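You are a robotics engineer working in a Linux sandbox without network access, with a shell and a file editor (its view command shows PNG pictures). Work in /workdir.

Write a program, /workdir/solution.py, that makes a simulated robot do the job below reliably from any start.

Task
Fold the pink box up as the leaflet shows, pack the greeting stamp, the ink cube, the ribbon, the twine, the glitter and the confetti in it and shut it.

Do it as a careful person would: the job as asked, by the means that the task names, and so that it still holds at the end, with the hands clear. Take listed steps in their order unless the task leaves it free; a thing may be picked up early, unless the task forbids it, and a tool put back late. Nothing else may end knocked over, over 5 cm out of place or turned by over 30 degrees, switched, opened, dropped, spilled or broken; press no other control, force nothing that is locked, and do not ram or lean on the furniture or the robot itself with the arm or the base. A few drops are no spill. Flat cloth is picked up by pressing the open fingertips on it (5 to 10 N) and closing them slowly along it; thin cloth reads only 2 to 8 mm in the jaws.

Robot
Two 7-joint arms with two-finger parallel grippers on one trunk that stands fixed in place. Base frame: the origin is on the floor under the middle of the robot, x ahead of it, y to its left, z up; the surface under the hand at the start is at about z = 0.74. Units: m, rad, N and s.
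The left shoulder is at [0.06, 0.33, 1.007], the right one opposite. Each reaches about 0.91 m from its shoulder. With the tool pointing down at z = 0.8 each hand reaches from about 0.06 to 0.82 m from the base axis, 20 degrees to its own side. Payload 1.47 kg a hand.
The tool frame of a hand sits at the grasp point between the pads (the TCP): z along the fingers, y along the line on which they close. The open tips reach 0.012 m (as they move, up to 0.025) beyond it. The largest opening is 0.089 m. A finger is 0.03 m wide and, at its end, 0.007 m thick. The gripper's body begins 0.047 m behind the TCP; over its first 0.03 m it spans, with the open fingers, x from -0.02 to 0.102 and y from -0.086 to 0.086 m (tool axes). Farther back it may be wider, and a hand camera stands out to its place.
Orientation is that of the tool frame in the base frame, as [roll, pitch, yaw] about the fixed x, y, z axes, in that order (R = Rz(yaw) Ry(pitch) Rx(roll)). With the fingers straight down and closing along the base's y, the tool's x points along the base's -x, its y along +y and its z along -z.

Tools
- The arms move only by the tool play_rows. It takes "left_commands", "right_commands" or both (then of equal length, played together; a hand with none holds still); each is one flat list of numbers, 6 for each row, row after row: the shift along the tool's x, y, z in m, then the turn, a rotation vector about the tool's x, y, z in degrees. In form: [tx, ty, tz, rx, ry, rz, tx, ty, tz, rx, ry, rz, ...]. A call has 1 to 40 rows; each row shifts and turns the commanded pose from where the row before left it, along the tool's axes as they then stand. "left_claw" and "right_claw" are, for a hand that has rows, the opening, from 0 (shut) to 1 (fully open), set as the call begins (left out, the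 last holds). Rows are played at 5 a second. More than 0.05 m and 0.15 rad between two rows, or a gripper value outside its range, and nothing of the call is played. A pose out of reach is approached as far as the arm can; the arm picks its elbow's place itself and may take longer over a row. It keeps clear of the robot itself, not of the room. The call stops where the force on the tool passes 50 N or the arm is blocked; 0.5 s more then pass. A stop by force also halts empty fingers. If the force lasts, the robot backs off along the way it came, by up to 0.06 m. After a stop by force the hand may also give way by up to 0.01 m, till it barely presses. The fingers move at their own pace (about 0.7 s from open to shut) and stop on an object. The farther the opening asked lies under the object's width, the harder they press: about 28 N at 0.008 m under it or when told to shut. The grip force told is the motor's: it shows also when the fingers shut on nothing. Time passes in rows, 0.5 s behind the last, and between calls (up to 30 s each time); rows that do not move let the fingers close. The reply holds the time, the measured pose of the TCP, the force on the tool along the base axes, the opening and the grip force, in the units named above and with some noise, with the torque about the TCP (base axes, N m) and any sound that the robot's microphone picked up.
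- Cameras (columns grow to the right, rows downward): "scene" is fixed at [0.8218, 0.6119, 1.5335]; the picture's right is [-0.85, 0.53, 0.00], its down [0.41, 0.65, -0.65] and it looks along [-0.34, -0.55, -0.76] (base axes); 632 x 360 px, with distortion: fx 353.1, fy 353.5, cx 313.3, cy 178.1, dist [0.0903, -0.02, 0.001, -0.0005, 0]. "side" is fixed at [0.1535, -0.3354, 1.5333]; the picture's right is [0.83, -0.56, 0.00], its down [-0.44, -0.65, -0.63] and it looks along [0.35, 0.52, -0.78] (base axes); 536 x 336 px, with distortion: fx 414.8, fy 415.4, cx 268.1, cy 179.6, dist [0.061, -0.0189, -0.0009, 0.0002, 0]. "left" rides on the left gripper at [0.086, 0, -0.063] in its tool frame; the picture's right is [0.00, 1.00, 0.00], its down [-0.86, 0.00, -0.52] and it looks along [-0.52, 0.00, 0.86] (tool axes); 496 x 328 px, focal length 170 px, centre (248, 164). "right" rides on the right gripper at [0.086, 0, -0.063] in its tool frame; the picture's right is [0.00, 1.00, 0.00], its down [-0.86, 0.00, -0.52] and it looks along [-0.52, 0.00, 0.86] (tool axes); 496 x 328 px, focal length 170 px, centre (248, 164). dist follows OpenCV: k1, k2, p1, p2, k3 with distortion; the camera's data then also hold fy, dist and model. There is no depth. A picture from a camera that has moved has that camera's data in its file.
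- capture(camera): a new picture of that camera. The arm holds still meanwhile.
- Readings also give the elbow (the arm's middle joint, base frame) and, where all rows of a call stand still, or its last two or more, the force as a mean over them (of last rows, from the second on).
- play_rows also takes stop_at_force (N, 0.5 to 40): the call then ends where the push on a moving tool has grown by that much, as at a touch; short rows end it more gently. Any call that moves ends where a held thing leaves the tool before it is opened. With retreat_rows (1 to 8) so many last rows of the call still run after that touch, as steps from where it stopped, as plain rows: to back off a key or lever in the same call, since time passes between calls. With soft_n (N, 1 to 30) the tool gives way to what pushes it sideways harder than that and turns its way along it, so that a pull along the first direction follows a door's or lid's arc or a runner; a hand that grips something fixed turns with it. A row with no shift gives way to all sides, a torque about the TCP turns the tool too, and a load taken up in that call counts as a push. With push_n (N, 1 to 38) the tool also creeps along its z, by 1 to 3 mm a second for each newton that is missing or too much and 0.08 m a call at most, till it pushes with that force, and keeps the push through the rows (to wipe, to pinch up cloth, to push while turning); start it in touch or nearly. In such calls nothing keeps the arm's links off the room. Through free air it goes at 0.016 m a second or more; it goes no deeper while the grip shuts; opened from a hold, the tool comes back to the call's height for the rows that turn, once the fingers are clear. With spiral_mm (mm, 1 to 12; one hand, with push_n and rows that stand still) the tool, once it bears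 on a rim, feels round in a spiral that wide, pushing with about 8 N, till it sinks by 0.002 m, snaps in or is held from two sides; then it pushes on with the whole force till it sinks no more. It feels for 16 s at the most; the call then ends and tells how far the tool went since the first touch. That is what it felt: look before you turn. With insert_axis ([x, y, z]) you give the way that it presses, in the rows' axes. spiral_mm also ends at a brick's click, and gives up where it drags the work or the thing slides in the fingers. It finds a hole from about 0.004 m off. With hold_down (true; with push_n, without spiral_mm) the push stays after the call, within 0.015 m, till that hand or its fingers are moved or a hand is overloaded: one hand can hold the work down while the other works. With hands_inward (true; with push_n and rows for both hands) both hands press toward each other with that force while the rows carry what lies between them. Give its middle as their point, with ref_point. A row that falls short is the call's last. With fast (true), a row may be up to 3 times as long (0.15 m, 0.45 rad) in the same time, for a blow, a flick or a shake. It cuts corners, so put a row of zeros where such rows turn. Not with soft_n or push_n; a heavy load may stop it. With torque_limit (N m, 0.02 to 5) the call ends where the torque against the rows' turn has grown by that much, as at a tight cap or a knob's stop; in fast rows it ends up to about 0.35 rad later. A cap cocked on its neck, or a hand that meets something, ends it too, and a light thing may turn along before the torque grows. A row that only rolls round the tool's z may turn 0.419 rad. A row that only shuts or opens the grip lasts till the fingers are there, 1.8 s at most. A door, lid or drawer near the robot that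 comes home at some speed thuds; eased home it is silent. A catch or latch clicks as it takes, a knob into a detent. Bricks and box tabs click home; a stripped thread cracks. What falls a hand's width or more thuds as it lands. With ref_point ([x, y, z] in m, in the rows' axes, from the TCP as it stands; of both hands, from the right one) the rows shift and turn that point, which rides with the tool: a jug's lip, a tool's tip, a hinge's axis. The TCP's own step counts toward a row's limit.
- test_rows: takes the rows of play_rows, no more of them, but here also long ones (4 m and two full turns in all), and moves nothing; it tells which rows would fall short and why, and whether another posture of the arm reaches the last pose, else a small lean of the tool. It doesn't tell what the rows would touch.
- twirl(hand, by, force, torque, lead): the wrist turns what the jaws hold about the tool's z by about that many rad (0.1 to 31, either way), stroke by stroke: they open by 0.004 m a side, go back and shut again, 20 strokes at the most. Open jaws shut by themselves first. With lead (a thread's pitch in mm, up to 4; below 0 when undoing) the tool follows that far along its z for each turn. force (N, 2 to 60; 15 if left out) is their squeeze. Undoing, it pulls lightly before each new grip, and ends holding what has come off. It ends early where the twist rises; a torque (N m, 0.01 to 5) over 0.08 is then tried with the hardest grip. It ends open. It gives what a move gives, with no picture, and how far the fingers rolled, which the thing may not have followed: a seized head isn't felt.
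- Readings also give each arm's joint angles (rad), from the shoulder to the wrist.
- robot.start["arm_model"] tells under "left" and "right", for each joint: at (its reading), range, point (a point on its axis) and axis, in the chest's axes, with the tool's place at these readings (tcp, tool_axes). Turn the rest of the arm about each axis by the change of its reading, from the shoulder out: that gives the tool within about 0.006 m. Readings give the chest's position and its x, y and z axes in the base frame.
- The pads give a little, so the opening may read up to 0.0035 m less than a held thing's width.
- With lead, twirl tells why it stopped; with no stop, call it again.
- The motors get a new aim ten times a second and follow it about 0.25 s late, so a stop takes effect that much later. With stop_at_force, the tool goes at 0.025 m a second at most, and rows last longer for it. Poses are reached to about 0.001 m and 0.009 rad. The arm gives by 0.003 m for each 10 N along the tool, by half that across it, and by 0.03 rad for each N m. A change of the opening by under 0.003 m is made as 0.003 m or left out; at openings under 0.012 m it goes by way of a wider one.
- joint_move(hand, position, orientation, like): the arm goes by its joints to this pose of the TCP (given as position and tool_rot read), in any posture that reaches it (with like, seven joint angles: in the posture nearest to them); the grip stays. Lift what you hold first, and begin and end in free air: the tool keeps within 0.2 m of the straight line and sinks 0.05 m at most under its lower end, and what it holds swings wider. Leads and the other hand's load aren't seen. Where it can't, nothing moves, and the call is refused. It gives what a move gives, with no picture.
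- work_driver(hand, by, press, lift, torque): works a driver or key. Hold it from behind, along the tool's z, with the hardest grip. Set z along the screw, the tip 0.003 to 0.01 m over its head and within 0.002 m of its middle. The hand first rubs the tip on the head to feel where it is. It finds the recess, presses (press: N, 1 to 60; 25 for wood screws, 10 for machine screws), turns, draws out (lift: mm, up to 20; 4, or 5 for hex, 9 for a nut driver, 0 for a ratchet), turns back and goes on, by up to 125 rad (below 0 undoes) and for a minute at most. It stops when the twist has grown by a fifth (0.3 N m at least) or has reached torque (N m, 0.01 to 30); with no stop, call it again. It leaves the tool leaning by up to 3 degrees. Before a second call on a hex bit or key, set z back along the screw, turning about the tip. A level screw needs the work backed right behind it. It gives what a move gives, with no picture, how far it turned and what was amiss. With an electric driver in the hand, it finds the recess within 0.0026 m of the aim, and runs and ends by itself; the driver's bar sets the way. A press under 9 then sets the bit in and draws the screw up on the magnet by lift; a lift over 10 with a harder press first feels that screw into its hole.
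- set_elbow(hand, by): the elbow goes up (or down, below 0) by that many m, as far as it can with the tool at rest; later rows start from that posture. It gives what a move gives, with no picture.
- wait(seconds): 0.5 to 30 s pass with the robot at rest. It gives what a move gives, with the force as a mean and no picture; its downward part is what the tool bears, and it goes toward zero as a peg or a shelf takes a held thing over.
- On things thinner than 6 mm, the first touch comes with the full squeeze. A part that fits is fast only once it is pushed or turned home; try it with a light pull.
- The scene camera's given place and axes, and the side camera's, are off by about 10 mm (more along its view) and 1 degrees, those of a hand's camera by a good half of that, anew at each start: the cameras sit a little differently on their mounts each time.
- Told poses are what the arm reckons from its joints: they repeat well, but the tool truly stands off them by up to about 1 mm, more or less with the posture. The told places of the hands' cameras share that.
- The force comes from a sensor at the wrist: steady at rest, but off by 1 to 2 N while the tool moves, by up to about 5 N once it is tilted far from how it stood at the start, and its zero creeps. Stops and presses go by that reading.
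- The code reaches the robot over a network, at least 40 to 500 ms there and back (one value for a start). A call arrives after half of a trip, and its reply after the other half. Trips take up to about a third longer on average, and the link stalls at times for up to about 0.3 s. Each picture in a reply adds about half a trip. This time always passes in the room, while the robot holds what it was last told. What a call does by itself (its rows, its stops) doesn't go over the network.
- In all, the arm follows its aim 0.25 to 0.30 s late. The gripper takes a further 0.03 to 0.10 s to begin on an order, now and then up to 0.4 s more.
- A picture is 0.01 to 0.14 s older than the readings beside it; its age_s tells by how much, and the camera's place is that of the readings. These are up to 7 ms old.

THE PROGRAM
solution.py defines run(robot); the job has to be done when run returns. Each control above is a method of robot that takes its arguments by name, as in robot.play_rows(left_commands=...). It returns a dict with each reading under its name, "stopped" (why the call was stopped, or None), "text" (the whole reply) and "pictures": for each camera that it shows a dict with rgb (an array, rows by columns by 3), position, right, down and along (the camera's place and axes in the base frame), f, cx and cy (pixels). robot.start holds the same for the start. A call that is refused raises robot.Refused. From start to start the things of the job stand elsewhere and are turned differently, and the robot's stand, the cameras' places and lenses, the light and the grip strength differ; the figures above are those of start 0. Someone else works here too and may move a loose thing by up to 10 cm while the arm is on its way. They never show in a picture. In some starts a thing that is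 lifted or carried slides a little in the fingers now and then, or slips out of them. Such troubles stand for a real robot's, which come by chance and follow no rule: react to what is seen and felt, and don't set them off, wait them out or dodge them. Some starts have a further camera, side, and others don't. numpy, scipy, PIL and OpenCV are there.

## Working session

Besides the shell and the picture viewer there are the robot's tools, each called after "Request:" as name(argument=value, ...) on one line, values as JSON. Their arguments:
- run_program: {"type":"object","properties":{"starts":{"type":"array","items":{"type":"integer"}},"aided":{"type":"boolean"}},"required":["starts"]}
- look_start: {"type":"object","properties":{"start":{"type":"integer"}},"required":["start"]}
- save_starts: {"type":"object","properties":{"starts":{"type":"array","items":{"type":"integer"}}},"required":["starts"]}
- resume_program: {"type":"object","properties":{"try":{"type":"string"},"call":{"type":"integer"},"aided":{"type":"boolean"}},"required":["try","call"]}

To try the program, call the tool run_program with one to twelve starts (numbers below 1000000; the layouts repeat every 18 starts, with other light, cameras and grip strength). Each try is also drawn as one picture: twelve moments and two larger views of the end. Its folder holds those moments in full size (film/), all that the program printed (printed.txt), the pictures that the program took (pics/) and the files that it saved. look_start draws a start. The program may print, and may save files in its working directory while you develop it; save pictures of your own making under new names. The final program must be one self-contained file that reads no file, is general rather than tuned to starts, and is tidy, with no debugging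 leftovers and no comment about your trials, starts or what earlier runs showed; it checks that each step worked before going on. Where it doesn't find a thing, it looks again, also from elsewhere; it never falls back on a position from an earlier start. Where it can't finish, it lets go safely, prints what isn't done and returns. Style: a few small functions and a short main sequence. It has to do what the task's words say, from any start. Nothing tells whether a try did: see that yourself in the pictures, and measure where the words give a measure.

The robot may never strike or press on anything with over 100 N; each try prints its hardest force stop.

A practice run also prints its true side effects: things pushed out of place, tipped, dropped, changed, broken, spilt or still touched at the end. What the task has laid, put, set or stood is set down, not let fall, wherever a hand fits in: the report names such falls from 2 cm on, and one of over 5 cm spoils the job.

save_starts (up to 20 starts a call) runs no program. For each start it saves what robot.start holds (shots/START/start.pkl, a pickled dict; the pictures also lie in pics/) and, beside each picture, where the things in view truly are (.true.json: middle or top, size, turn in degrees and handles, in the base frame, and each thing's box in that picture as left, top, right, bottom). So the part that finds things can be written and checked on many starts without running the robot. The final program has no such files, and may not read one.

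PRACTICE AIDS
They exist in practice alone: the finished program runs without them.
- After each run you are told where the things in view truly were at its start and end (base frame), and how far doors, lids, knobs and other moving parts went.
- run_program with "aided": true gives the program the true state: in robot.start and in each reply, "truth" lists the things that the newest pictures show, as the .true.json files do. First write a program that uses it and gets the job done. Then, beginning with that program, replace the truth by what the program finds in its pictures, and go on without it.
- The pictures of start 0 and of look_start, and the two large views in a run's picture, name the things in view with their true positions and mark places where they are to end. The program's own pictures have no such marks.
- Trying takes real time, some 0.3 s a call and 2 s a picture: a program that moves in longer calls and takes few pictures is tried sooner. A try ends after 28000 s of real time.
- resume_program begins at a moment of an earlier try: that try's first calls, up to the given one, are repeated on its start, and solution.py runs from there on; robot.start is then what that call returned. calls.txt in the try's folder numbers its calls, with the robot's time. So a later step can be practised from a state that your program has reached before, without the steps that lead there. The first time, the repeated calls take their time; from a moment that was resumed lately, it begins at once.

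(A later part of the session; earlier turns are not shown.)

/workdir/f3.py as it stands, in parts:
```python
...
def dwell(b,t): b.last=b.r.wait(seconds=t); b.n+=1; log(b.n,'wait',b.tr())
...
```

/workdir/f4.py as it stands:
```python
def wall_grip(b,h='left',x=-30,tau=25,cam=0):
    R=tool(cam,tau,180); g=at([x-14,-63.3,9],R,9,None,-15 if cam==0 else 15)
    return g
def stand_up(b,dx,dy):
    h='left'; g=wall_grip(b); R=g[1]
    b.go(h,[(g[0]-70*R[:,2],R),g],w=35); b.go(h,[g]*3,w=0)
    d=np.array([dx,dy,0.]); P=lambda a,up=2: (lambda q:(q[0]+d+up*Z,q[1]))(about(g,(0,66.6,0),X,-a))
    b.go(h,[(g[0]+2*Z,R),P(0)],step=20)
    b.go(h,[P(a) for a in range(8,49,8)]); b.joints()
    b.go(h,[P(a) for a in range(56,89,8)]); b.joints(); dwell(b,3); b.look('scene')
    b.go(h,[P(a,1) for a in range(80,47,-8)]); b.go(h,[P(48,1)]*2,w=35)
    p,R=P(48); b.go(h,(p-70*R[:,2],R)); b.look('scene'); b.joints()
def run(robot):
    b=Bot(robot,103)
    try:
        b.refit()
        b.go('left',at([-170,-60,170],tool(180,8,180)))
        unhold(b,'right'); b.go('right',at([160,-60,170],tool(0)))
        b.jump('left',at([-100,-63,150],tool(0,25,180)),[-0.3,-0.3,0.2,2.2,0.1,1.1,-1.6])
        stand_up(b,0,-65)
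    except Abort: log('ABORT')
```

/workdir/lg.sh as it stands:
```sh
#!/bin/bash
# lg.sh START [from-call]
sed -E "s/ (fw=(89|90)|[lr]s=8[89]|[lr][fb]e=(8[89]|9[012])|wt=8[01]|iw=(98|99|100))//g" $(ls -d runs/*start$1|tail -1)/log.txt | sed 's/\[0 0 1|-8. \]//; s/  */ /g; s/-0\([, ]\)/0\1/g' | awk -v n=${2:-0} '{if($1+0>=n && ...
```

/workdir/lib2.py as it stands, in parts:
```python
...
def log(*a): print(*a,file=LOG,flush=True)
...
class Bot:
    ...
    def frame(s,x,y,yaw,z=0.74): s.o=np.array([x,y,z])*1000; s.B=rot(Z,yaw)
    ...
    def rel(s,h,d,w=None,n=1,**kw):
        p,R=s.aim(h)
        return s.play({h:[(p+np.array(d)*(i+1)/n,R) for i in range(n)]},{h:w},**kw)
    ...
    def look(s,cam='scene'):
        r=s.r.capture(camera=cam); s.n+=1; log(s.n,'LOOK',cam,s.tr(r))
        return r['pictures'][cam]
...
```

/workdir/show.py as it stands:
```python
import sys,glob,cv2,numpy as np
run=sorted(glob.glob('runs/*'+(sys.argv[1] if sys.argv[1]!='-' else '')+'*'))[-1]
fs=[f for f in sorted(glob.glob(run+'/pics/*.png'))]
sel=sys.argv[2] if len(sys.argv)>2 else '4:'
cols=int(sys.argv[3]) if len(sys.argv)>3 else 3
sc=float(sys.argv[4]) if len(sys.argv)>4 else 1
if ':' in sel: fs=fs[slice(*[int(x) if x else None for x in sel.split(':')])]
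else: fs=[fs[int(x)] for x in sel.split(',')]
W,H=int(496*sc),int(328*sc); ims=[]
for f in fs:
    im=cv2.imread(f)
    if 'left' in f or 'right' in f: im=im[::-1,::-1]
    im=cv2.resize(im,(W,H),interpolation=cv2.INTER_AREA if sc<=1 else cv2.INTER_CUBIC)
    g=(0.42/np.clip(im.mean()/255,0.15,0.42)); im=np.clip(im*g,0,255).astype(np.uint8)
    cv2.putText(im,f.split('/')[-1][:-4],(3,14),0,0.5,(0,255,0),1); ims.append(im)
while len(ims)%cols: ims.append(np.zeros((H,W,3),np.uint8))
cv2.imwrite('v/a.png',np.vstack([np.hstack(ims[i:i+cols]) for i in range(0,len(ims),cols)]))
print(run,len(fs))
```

```bash
cd /workdir; ./lg.sh 22 157| cut -c1-200; python3 show.py - 0: 4 0.8
```

```text
171 L 0,230,220 F0,1,0 w35 bw=37 llw=85 lf=56 rlw=99 
172 R 0,-82,35 F0,0,0 w0 bw=37 lf=56 
173 L 0,261,76 F0,1,0 w69 llw=85 lf=56 rlw=99 
 q [[-0.1, 0.9, 0.5, 1.1, -0.3, 1.4, 2.0], [0.6, 0.6, 0.8, 1.9, -1.2, 0.9, -1.2]]
174 L -1,90,129 F1,3,1 w69 [0 3 7|-87 5] bw=87 llw=85 l=6 lf=56 rlw=99 
175 LOOK scene [0 3 7|-87 5] bw=87 llw=85 l=6 lf=56 rlw=99 wt=82
176 L -1,50,88 F1,3,2 w70 [0 -1 1|-87 ] bw=90 l=38 lf=56 rlw=99 wt=82 
177 L -1,39,59 F0,3,2 w70 bw=91 l=67 lf=56 wt=82 
178 LOOK scene bw=90 l=67 lf=56 rlw=99 wt=82
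 q [[-0.3, 0.4, 0.6, 2.1, -0.1, 1.2, 2.0], [0.6, 0.6, 0.8, 1.9, -1.2, 0.9, -1.2]]
179 R -1,-87,79 F0,0,0 w0 [0 -2 1|-87 ] bw=90 l=67 lf=56 rlw=99 wt=82 
180 R 0,-80,70 F0,-1,1 w0 [0 1 1|-86 ] bw=90 l=68 lf=66 rlw=99 wt=82 
181 R 0,-73,65 F0,-3,1 w0 [0 4 2|-86 ] bw=90 l=69 lf=78 rlw=99 wt=82 
182 R 0,-65,64 F0,-4,0 w0 [0 4 1|-86 ] bw=89 l=69 lf=95 rlw=99 wt=82 
183 LOOK right [0 4 1|-86 ] bw=89 l=69 lf=95 wt=82
184 L 0,43,54 e0,5,5 F-2,5,14 w70 [0 4 1|-86 ] bw=85 l=76 lf=88 wt=82 
185 LOOK right [0 4 1|-86 ] bw=85 l=76 lf=88 wt=82
186 R 0,-88,73 F0,0,0 w0 [0 4 1|-86 ] bw=85 l=76 lf=87 wt=82 
187 L 0,43,51 e0,6,13 F0,2,2 w68 [0 3 1|-86 ] bw=87 l=76 lf=57 wt=82 STOP stopped in row 3 (left hand): the held thing left the tool; the commanded pose is now the measured one
188 L 0,44,43 F0,1,2 w68 [0 4 1|-86 ] bw=87 l=84 lf=56 wt=82 
189 LOOK right [0 4 1|-86 ] bw=87 l=84 lf=56 wt=82
190 wait [0 4 1|-86 ] bw=87 l=84 lf=56 wt=82
191 L -1,49,63 F0,2,1 w68 [0 -2 1|-86 ] bw=84 l=67 lf=56 wt=82 
192 L 0,58,133 F0,2,0 w68 [0 -15 1|-87 ] bw=61 llw=85 l=56 lf=56 rlw=99 wt=82 
193 wait [0 -15 1|-87 ] bw=61 iw=97 llw=85 l=56 lf=56 rlw=99 wt=82
194 LOOK right [0 -15 1|-87 ] bw=61 iw=97 llw=85 l=56 lf=56 rlw=99 wt=82
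195 LOOK scene [0 -15 1|-87 ] bw=61 iw=97 llw=85 l=56 lf=56 rlw=99 wt=82
runs/035_start22 7
```

```bash
cd /workdir; cat > m.py <<'E'
def run(robot):
    b=Bot(robot,182)
    try:
        b.frame(.3935,.1855,-87); h='left'
        b.rel('right',[0,8,1],n=3); b.look('right')
        b.rel(h,[0,0,-10],n=3); b.look('right')
        b.rel('right',[0,-30,10],n=3)
        b.rel(h,[0,0,-10],n=3); b.rel(h,[0,0,-8],n=3); b.look('right'); dwell(b,3)
        b.rel(h,[0,5,20],n=4); b.rel(h,[0,10,70],n=2); dwell(b,10); dwell(b,30); b.look('right'); b.look('scene')
    except Abort: log('ABORT')
E
cat lib2.py f3.py f4.py f5.py f6.py m.py > solution.py
```

```text
(no output)
```

Request:
resume_program(try="035_start22", call=182, aided=true)

```text
start 22: the program ran to its end; ended at 429 s after 15 calls; force stops 0; side effects: none; picture: runs/036_start22/film.png
truly, at the start (base frame, m): pink box middle [0.463, 0.192, 0.741], turned -88.0 degrees; greeting stamp middle [0.481, -0.356, 0.757], turned 9.0 degrees; pink box inside top [0.465, 0.192, 0.743], turned -88.0 degrees; ink cube middle [0.571, -0.346, 0.757], turned -5.0 degrees; ribbon middle [0.472, -0.178, 0.757], turned -6.0 degrees; twine middle [0.564, -0.173, 0.757], turned 12.0 degrees; glitter middle [0.474, -0.268, 0.757], turned 10.0 degrees; confetti middle [0.566, -0.263, 0.757], turned -4.0 degrees; pink box right side middle [0.468, 0.067, 0.741], turned to 0.0 degrees (shut 90.0, open 0.0); pink box right back ear middle [0.557, 0.07, 0.741], turned to 0.0 degrees (shut 90.0, open 0.0); pink box back wall middle [0.554, 0.195, 0.741], turned to -0.0 degrees (shut 90.0, open 0.0); pink box right front ear middle [0.375, 0.064, 0.741], turned to -0.0 degrees (shut 90.0, open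 0.0); pink box front wall middle [0.373, 0.189, 0.741], turned to -0.0 degrees (shut 90.0, open 0.0); pink box right lid wing middle [0.645, 0.084, 0.741], turned to 0.0 degrees (shut 90.0, open 0.0); pink box wall top middle [0.346, 0.188, 0.741], turned to -0.0 degrees (shut 90.0, open 0.0); pink box lid middle [0.639, 0.198, 0.741], turned to -0.0 degrees (shut 90.0, open 0.0)
truly, at the end (base frame, m): pink box middle [0.393, 0.185, 0.741], turned -86.0 degrees; greeting stamp middle [0.481, -0.356, 0.757], turned 9.0 degrees; pink box inside top [0.395, 0.186, 0.743], turned -86.0 degrees; ink cube middle [0.571, -0.346, 0.757], turned -5.0 degrees; ribbon middle [0.472, -0.178, 0.757], turned -6.0 degrees; twine middle [0.564, -0.173, 0.757], turned 12.0 degrees; glitter middle [0.474, -0.268, 0.757], turned 10.0 degrees; confetti middle [0.566, -0.263, 0.757], turned -4.0 degrees; pink box wall top middle [0.33, 0.181, 0.789], turned to 81.6 degrees (shut 90.0, open 0.0); pink box front wall middle [0.327, 0.181, 0.765], turned to 89.4 degrees (shut 90.0, open 0.0); pink box inner wall middle [0.334, 0.182, 0.766], turned to 97.5 degrees (shut 90.0, open 0.0); pink box lid flap middle [0.338, 0.182, 0.763], turned to 84.1 degrees (shut 90.0, open 0.0); pink box lid middle [0.4, 0.186, 0.785], turned to 95.5 degrees (shut 90.0, open 0.0); pink box back wall middle [0.461, 0.19, 0.765], turned to 87.5 degrees (shut 90.0, open 0.0); pink box right back ear middle [0.461, 0.115, 0.765], turned to 89.6 degrees (shut 90.0, open 0.0); pink box left back ear middle [0.452, 0.264, 0.765], turned to 89.7 degrees (shut 90.0, open 0.0)
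truly, parts that move: pink box right side turns from 90 (shut) to 0 (open) degrees: 0 at the start, 0 to 88.9 on the way, 88.9 at the end; pink box right back ear turns from 90 (shut) to 0 (open) degrees: 0 at the start, 0 to 90.7 on the way, 89.6 at the end; pink box back wall turns from 90 (shut) to 0 (open) degrees: -0 at the start, -0 to 90.6 on the way, 87.5 at the end; pink box right front ear turns from 90 (shut) to 0 (open) degrees: -0 at the start, -0 to -0 on the way, -0 at the end; pink box front wall turns from 90 (shut) to 0 (open) degrees: -0 at the start, -0 to 89.5 on the way, 89.4 at the end; pink box right lid wing turns from 90 (shut) to 0 (open) degrees: 0 at the start, 0 to 99.4 on the way, 99.4 at the end; pink box wall top turns from 90 (shut) to 0 (open) degrees: -0 at the start, -0 to 81.6 on the way, 81.6 at the end; pink box lid turns from 90 (shut) to 0 (open) degrees: -0 at the start, -0.3 to 95.5 on the way, 95.5 at the end
```

```bash
cd /workdir; ./lg.sh 22 157| cut -c1-200; python3 show.py - 0: 3 0.9
```

```text
183 R 1,-57,64 F-1,-4,0 w0 [1 2 1|-86 ] bw=88 l=69 lf=114 wt=82 
184 LOOK right [1 2 1|-86 ] bw=88 l=69 lf=114 wt=82
185 L 0,42,53 e0,2,4 F-1,5,10 w69 [1 2 1|-86 ] bw=86 l=77 lf=110 wt=82 
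186 LOOK right [1 2 1|-86 ] bw=86 l=77 lf=110 wt=82
187 R 1,-86,76 e1,2,1 F0,0,0 w0 [0 -2 1|-86 ] bw=86 l=80 lf=93 wt=82 
188 L 0,37,38 e1,-2,-1 F0,1,3 w68 [0 -2 1|-86 ] bw=87 l=89 lf=90 wt=82 
189 L 0,37,31 F1,0,5 w68 [0 -2 1|-86 ] bw=88 l=95 lf=85 wt=82 
190 LOOK right [0 -1 1|-86 ] bw=88 l=95 lf=85 wt=82
191 wait [0 -1 1|-86 ] bw=88 l=96 lf=84 wt=82
192 L 0,43,49 F0,1,0 w67 [0 -1 1|-86 ] bw=88 l=96 lf=84 wt=82 
193 L 0,53,120 F0,2,0 w70 [0 -1 1|-86 ] bw=88 l=96 lf=84 wt=82 
194 wait [0 -1 1|-86 ] bw=88 l=96 lf=84 wt=82
195 wait [0 -1 1|-86 ] bw=88 l=96 lf=84 wt=82
196 LOOK right [0 -1 1|-86 ] bw=88 l=96 lf=84 wt=82
197 LOOK scene [0 -1 1|-86 ] bw=88 l=96 lf=84 wt=82
runs/036_start22 5
```

```bash
cd /workdir; ls; wc -l *.py
```

```text
d1.py
e1.py
f1.py
f2.py
f3.py
f4.py
f5.py
f6.py
lg.sh
lib0.py
lib1.py
lib2.py
log.txt
m.py
mm.py
mock.py
pics
runs
shots
show.py
solution.py
start0
tab.py
tab2.py
top.py
v
vis.py
   27 d1.py
   26 e1.py
   73 f1.py
  119 f2.py
  114 f3.py
   21 f4.py
   28 f5.py
   29 f6.py
   31 lib0.py
   86 lib1.py
  114 lib2.py
   10 m.py
    7 mm.py
   81 mock.py
   18 show.py
  316 solution.py
   26 tab.py
   18 tab2.py
   22 top.py
   30 vis.py
 1196 total
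```

```bash
cd /workdir; cat lib2.py f3.py
```

```text
import numpy as np, cv2
from scipy.spatial.transform import Rotation as Ro
np.set_printoptions(precision=1,suppress=True,linewidth=200)
def rot(axis,deg): 
    a=np.asarray(axis,float); return Ro.from_rotvec(a/np.linalg.norm(a)*np.radians(deg)).as_matrix()
X,Y,Z=np.eye(3)
def sind(a): return np.sin(np.radians(a))
def cosd(a): return np.cos(np.radians(a))
def tool(cam=-90,lean=0,to=0):
    "box frame: camera side heading cam, wrist leaning by lean toward heading to"
    return rot([-sind(to),cosd(to),0],lean)@rot(Z,cam)@np.diag([1.,-1,-1])
def tiplen(w): return 12+np.sqrt(55**2-(35.465-(88.8-w)/2)**2)-42.04
def at(pt,R,w=0,side=None,dx=0):
    "TCP pose that puts a fingertip (pad edge; the finger toward direction side) at pt"
    sg=0 if side is None else np.sign(R[:,1]@np.asarray(side,float))
    return (np.asarray(pt,float)-R@np.array([dx,sg*w/2,tiplen(w)]),R)
HAND={-1:'left',1:'right'}
SHOULDER={'left':np.array([60,330,1007.]),'right':np.array([60,-330,1007.])}
LOG=open('log.txt','w')
def log(*a): print(*a,file=LOG,flush=True)
class Abort(Exception): pass
class Bot:
    def __init__(s,robot,n=0):
        s.r=robot; s.last=robot.start; s.n=n; s.mock=getattr(robot.__class__,'mock',False)
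        if 'left_position' not in s.last: s.last=robot.wait(seconds=0.5); s.n+=1
        s.o=np.zeros(3); s.B=np.eye(3); s.T={}; s.ang={}
        s.cmd={h:s.world(h) for h in ('left','right')}; s.tr()
    def frame(s,x,y,yaw,z=0.74): s.o=np.array([x,y,z])*1000; s.B=rot(Z,yaw)
    def refit(s):
        t=s.T['pink box']; a=t['yaw']; c=np.array(t['centre'])*1000; es=[]
        for n,k in (('left side',180),('right side',0),('front wall',-90),('back wall',90)):
            if 'pink box '+n in s.now:
                d=np.array(s.T['pink box '+n]['pivot'])*1000-c; es.append((np.degrees(np.arctan2(d[1],d[0]))-k-a+180)%360-180)
        s.frame(c[0]/1000,c[1]/1000,a+np.clip(np.mean(es or [0]),-0.5,0.5))
    def world(s,h): return np.array(s.last[h+'_position'])*1000,Ro.from_euler('xyz',s.last[h+'_tool_rot']).as_matrix()
    def loc(s,pr): return s.B.T@(pr[0]-s.o),s.B.T@pr[1]
    def pose(s,h): return s.loc(s.world(h))
    def aim(s,h): return s.loc(s.cmd[h])
    def width(s,h): return s.last[h+'_grip_width']*1000
    def force(s,h): return s.B.T@np.array(s.last[h+'_force'])
    def expand(s,h,poses,step,turn):
        p,R=s.aim(h); out=[]; v=np.zeros(3)
        if isinstance(poses,tuple): poses=[poses]
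        for q,Q in poses:
            q=p if q is None else np.asarray(q,float); Q=R if Q is None else Q; w=Ro.from_matrix(R.T@Q).as_rotvec()
            n=max(1,int(np.ceil(max(np.linalg.norm(q-p)/step,np.linalg.norm(w)/turn)-1e-6)))
            if np.linalg.norm(v)>14 and v@(q-p)<0.7*np.linalg.norm(v)*np.linalg.norm(q-p): out.append((p,R))
            v=(q-p)/n
            out+=[(p+(q-p)*i/n,R@Ro.from_rotvec(w*i/n).as_matrix()) for i in range(1,n+1)]
            p,R=q,Q
        return out
    def play(s,paths,claws={},**kw):
        n=max(len(v) for v in paths.values())
        paths={h:v+[v[-1]]*(n-len(v)) for h,v in paths.items()}
        for i in range(0,n,40):
            a={}
            for h,v in paths.items():
                p,R=s.aim(h); rows=[]
                for q,Q in v[i:i+40]:
                    rows+=list(R.T@(q-p)/1000)+list(np.degrees(Ro.from_matrix(R.T@Q).as_rotvec())); p,R=q,Q
                a[h+'_commands']=[float(x) for x in rows]
                if claws.get(h) is not None: a[h+'_claw']=float(np.clip(claws[h]/88.8,0,1))
                s.cmd[h]=(s.o+s.B@p,s.B@R)
            s.last=s.r.play_rows(**a,**kw); s.n+=1
            if s.last['stopped'] or 'soft_n' in kw:
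                for h in paths: s.cmd[h]=s.world(h)
            if s.last['stopped']: break
        for h in paths: s.tell(h,*paths[h][-1])
        for h in paths:
            if np.linalg.norm(s.pose(h)[0]-s.aim(h)[0])>28 or 'passed its limit' in str(s.last['stopped']):
                s.joints(); s.look('scene'); s.look(h); raise Abort()
        return s.last
    def go(s,h,poses,w=None,step=45,turn=0.145,**kw):
        return s.play({h:s.expand(h,poses,step,turn)},{h:w},**kw)
    def both(s,poses,w={},step=45,turn=0.145,**kw):
        return s.play({h:s.expand(h,v,step,turn) for h,v in poses.items()},w,**kw)
    def rel(s,h,d,w=None,n=1,**kw):
        p,R=s.aim(h)
        return s.play({h:[(p+np.array(d)*(i+1)/n,R) for i in range(n)]},{h:w},**kw)
    def jump(s,h,pose,like):
        p,R=s.o+s.B@pose[0],s.B@pose[1]
        s.last=s.r.joint_move(hand=h,position=[float(v) for v in p/1000],orientation=[float(v) for v in Ro.from_matrix(R).as_euler('xyz')],like=like); s.n+=1
        s.cmd[h]=s.world(h); s.tell(h,*pose); s.joints()
    def joints(s): log('   q',[np.round(s.last[h+'_joint angles'],1).tolist() for h in s.cmd])
    def tr(s,r=None):
        r=r or s.last; o=[]; s.now=set()
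        for t in sorted(r.get('truth',[]),key=lambda t:t['name']):
            s.T[t['name']]=t; s.now.add(t['name'])
            if 'now' in t:
                k=''.join(w[0] for w in t['name'].split()[2:]); s.ang[k]=t['now']
                if abs(t['now'])>1: o.append('%s=%.0f'%(k,t['now']))
            if t['name']=='pink box': o.append('[%.0f %.0f %.0f|%.0f %s]'%(*(s.B.T@(np.array(t['centre'])*1000-s.o)),t['yaw'],t['tilt'] or ''))
        return ' '.join(o)
    def tell(s,h,q,Q):
        p,R=s.pose(h)
        extra=[l[:150] for l in s.last['text'].split('\n') if l and not l.startswith(('left_','right_','chest','time_s','stops so far')) and 'allow a turn' not in l and 'changed by as much' not in l]
        a=np.degrees(np.linalg.norm(Ro.from_matrix(R.T@Q).as_rotvec())); f=lambda v:','.join('%.0f'%x for x in v)
        log(f"{s.n}",h[0].upper(),f(p+R[:,2]*tiplen(s.width(h))),('e'+f(p-q) if np.linalg.norm(p-q)>2 else '')+(' a%.0f'%a if a>2 else ''),'F'+f(s.force(h)),'w%.0f'%s.width(h),s.tr(),'STOP' if s.last['stopped'] else '',' | '.join(extra))
    def look(s,cam='scene'):
        r=s.r.capture(camera=cam); s.n+=1; log(s.n,'LOOK',cam,s.tr(r))
        return r['pictures'][cam]
def hold(b,h,pt,R,f=28):
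    "press shut fingers on the card at pt"
    p=np.array([pt[0],pt[1],0.])
    b.go(h,[at(p+[0,0,80],R),at(p+[0,0,14],R)],w=0)
    b.go(h,at(p+[0,0,-4],R),stop_at_force=3,step=3)
    d=b.B.T@(SHOULDER[h]-b.world(h)[0]); d[2]=0; r=np.linalg.norm(d)
    b.rel(h,d/r*(2+6*r/650)*f/28+[0,0,-f*0.45],n=3)
    b.rel(h,[0,0,0],n=3,push_n=f,hold_down=True,insert_axis=[float(v) for v in R.T@-Z])
    b.refit()
def unhold(b,h,up=80):
    b.cmd[h]=b.world(h)
    b.rel(h,[0,0,25],n=2); b.cmd[h]=b.world(h)
    p,R=b.aim(h); b.go(h,(p+[0,0,up-10],R)); b.refit()
def press(b,h,pt=None,f=28):
    s=1 if h=='right' else -1
    hold(b,h,pt or (s*50,0),tool(90-90*s,16,90-90*s),f)
def bite(b,h,edge,n,R,W,force):
    edge=np.array([edge[0],edge[1],0.]); P=lambda d,z: at(edge+n*d+Z*z,R,W,n)
    b.go(h,[P(7,70),P(7,12),P(7,6)],w=W); b.go(h,P(7,-4),stop_at_force=2,step=2)
    z0=b.pose(h)[0][2]-P(7,0)[0][2]-1.0
    d=-force/1.7
    b.go(h,[P(7,z0),P(d,z0)],step=4)
    F=n@b.force(h)
    if not b.mock: d-=np.clip((force+1-F)/1.7,-2,3)
    log('z0 %.1f F %.1f d %.1f'%(z0,F,d))
    return d,z0
def dwell(b,t): b.last=b.r.wait(seconds=t); b.n+=1; log(b.n,'wait',b.tr())
def side(b,s):
    h=HAND[s]; out=90-90*s
    R=tool(90,4,out); W=62
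    P=lambda x,z: at([s*x,0,z],R,W,s*X)
    d,z0=bite(b,h,(s*149,0),s*X,R,W,12); r=47.5+d
    arc=lambda a,r: P(101.5+r*cosd(a),z0+r*sind(a)+3*min(a/8,1))
    b.go(h,[arc(a,r) for a in (0,2,4,6,9,12,16,20,25,30,36,42,50,60)])
    b.go(h,[P(112,34),P(101.5,32),P(90,33),P(80,33),P(72,31)],step=12)
    dwell(b,2)
    b.go(h,[P(100,40),P(125,44),P(135,80)],step=15)
class Hem:
    def __init__(s,b,h,hinge,u,n,R,r,half=1.5):
        s.__dict__.update(b=b,h=h,hinge=np.array(hinge,float),u=u,n=n,R=R,r=r,half=half); s.W=r+2*half+8
        k=R[:,0]@u; s.dx=-15*np.sign(k) if abs(k)>0.1 else 0
    def corner(s,a):
        return s.hinge+s.r*(cosd(a)*s.u+sind(a)*s.n)-s.half*(cosd(a)*s.n-sind(a)*s.u)-7*s.n*np.clip((100-a)/20,0,1)
    def P(s,a,W=None): return at(s.corner(a),s.R,s.W if W is None else W,s.n,s.dx)
    def gap(s,a): return (s.corner(a)-s.hinge)@s.n+s.half
    def sweep(s,a0,a1): s.b.go(s.h,[s.P(a) for a in np.linspace(a0,a1,int(abs(a1-a0)/12)+2)],w=s.W)
    def squeeze(s,angles):
        for a in angles: s.b.go(s.h,[s.P(a,s.gap(a))]*2,w=s.gap(a))
    def release(s):
        s.squeeze([150]); s.sweep(125,80)
def ear(b,s,e,top=172):
    h=HAND[s]; m=Hem(b,h,(s*101.5,e*63.3,8),e*Y,-s*X,tool(90),38)
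    p,R=m.P(-42); b.go(h,[(p+70*Z,R),(p,R)],w=m.W)
    if top>125: m.sweep(-42,125); m.squeeze([142,158,top]); m.release()
    else: m.sweep(-42,top); m.sweep(top,30)
    b.rel(h,[0,0,70],n=2)
def about(pose,pt,axis,a):
    Q=rot(axis,a); pt=np.array(pt,float); return pt+Q@(pose[0]-pt),Q@pose[1]
def tip_forward(b):
    R=tool(90,22,90); S={'left':-1,'right':1}; G={h:at([s*101.5,-3,14],R,3) for h,s in S.items()}
    b.both({h:[(G[h][0]+[4*s,0,70],R),(G[h][0]+[4*s,0,0],R)] for h,s in S.items()},w={h:36 for h in S})
    b.both({h:[G[h]]*2 for h in S},w={h:12 for h in S})
    b.go('left',(G['left'][0]-12*Z,R),stop_at_force=2,step=1.5)
    G['left']=(G['left'][0]*[1,1,0]+Z*b.pose('left')[0][2],R)
    b.both({h:[G[h]]*3 for h in S},w={h:0 for h in S})
    def grip(h,flare,pitch,up=3):
        p,Q=about(about(G[h],(S[h]*101.5,0,1.5),Y,S[h]*flare),(0,-66.6,1.5),X,pitch); return p+Z*up,Q
    way=[(0,0),(7,0),(14,0),(21,3),(28,7)]+[(28,a) for a in (14,21,28,35,42)]+[(25,49),(21,55),(14,55),(7,55),(0,55)]+[(0,a) for a in (49,42,35,28,21,14,7)]+[(0,0,0)]
    b.both({h:[grip(h,*w) for w in way] for h in S})
    b.rel('right',[0,0,0],n=2,w=40); b.rel('right',[0,0,80],n=2)
    b.rel('left',[0,0,-12],n=3)
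    b.rel('left',[0,0,0],n=3,push_n=28,hold_down=True,insert_axis=[float(v) for v in R.T@-Z]); b.refit()
def front(b,x=15):
    h='right'; T=lambda lam: rot(X,lam)@tool(0,2,0)
    push=lambda y,z: at([x,y-7,z],T(15))
    def fold(a):
        lam=np.interp(a,[80,120],[15,0]); r=np.interp(a,[70,110],[32,38]); t=np.clip(a-12,0,97)
        k=1.5+7*abs(cosd(a+lam)); return at([x,-65+6.6*sind(t)+r*sind(a)-k*cosd(a),48+6.6*cosd(t)+r*cosd(a)+k*sind(a)],T(lam))
    b.go(h,[push(-180,90),push(-180,8)],w=0)
    b.go(h,[push(-164,8),push(-140,36),push(-120,56),push(-95,76),fold(0)],step=12)
    b.go(h,[fold(a) for a in range(0,101,10)])
    b.go(h,[fold(a) for a in range(110,131,10)])
    b.go(h,[fold(a) for a in range(140,161,10)]); dwell(b,2); b.look('right')
    b.go(h,[fold(a) for a in range(140,39,-20)]+[push(-90,100)]); b.refit()
    def pincer(zo,lam,W,y=-68.1): return at([x,y,zo],T(lam),W,-Y)
    b.go(h,[pincer(55,25,48,-125),pincer(46,25,48,-108)],w=48); b.look('right')
    b.go(h,[pincer(38,24,48,-95),pincer(35,22,48,-80)],step=6)
    b.go(h,[pincer(33,20,48)],step=6); b.look('right')
    b.go(h,[pincer(25,12,48)],step=4,turn=0.07)
    b.go(h,[pincer(15,5,45)],w=45,step=4,turn=0.07); b.look('right')
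    b.go(h,[pincer(7,0,37)],w=37,step=4)
    b.go(h,[pincer(4.5,0,26)]*2,w=26)
    b.go(h,[pincer(4.5,0,9.6)]*4,w=0); b.look('right')
    b.rel(h,[0,0,0],n=2,w=30); b.rel(h,[0,0,90],n=3); b.look(h)
def back(b):
    b.refit(); EDGE=(0,-68,0); H=(0,66.6,1.5)
    g=at([0,-63.3,14],tool(180),9)
    b.go('left',[(g[0]+70*Z,g[1]),g],w=35); b.go('left',[g]*3,w=0)
    tray=lambda pose,k: (lambda q:(q[0]+50*k*Z,q[1]))(about(pose,EDGE,X,18*k))
    up=at([77,66.6,1.5+190-66.6],tool(180,72,0),3)
    lid=lambda beta,k,d=0: tray(about((up[0]-d*up[1][:,2],up[1]),H,X,beta-90),k)
    b.go('right',[at([200,60,150],tool(90,20,0)),lid(0,1,90)],w=50)
    b.go('left',[tray(g,k) for k in (.3,.6,1)])
    b.look('right')
    b.go('right',lid(0,1)); b.go('right',[lid(0,1)]*3,w=0)
    t=np.linspace(0,1,13)[1:]
    b.play({'right':[lid(90*k,1-k) for k in t],'left':[tray(g,1-k) for k in t]})
    b.look('scene'); b.joints()
    b.rel('left',[0,0,0],n=2,w=30); b.go('left',[(g[0]+[0,0,70],g[1]),at([-20,-30,250],tool(180,10,180))])
    m=Hem(b,'left',(-5,66.6,171.5),Z,-Y,tool(180,10,180),28)
    p,R=m.P(-35); b.go('left',[(p+[0,0,45],R),(p,R)],w=m.W)
    m.sweep(-35,60); m.sweep(60,125); m.squeeze([142,158,174]); dwell(b,2); m.release(); b.rel('left',[0,0,50],n=2)
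    b.look('scene')
    b.go('left',[at([-50,-60,230],tool(180,16,180))],w=0)
    press(b,'left',(-50,-25))
    b.go('right',[up]*2,w=50); b.go('right',lid(90,0,85))
    wing(b,1)
    unhold(b,'left'); b.look('scene')
def wing(b,s):
    h=HAND[s]; m=Hem(b,h,(s*97.5,66.6,86),s*X,-Y,tool(90+90*s,72,90-90*s),24)
    p,R=m.P(0); b.go(h,[(p+[s*60,95,0],R),(p+[0,95,-4],R)],w=m.W)
    b.go(h,[(p+[0,30,0],R),(p+[0,8,0],R)],step=15)
    m.sweep(-10,30); m.sweep(30,60); m.sweep(60,125); m.squeeze([142,158,172]); dwell(b,2); m.release(); b.rel(h,[s*60,0,10],n=2)
def wing2(b):
    b.both({'right':[at([170,-25,150],tool(180,30,0)),at([150,-25,150],tool(90,16,0)),at([50,-25,120],tool(0,16,0))],
            'left':[at([-170,-25,150],tool(90,16,180)),at([-190,60,150],tool(0,40,180))]})
    press(b,'right',(50,-25)); wing(b,-1); unhold(b,'right'); b.look('scene')
```

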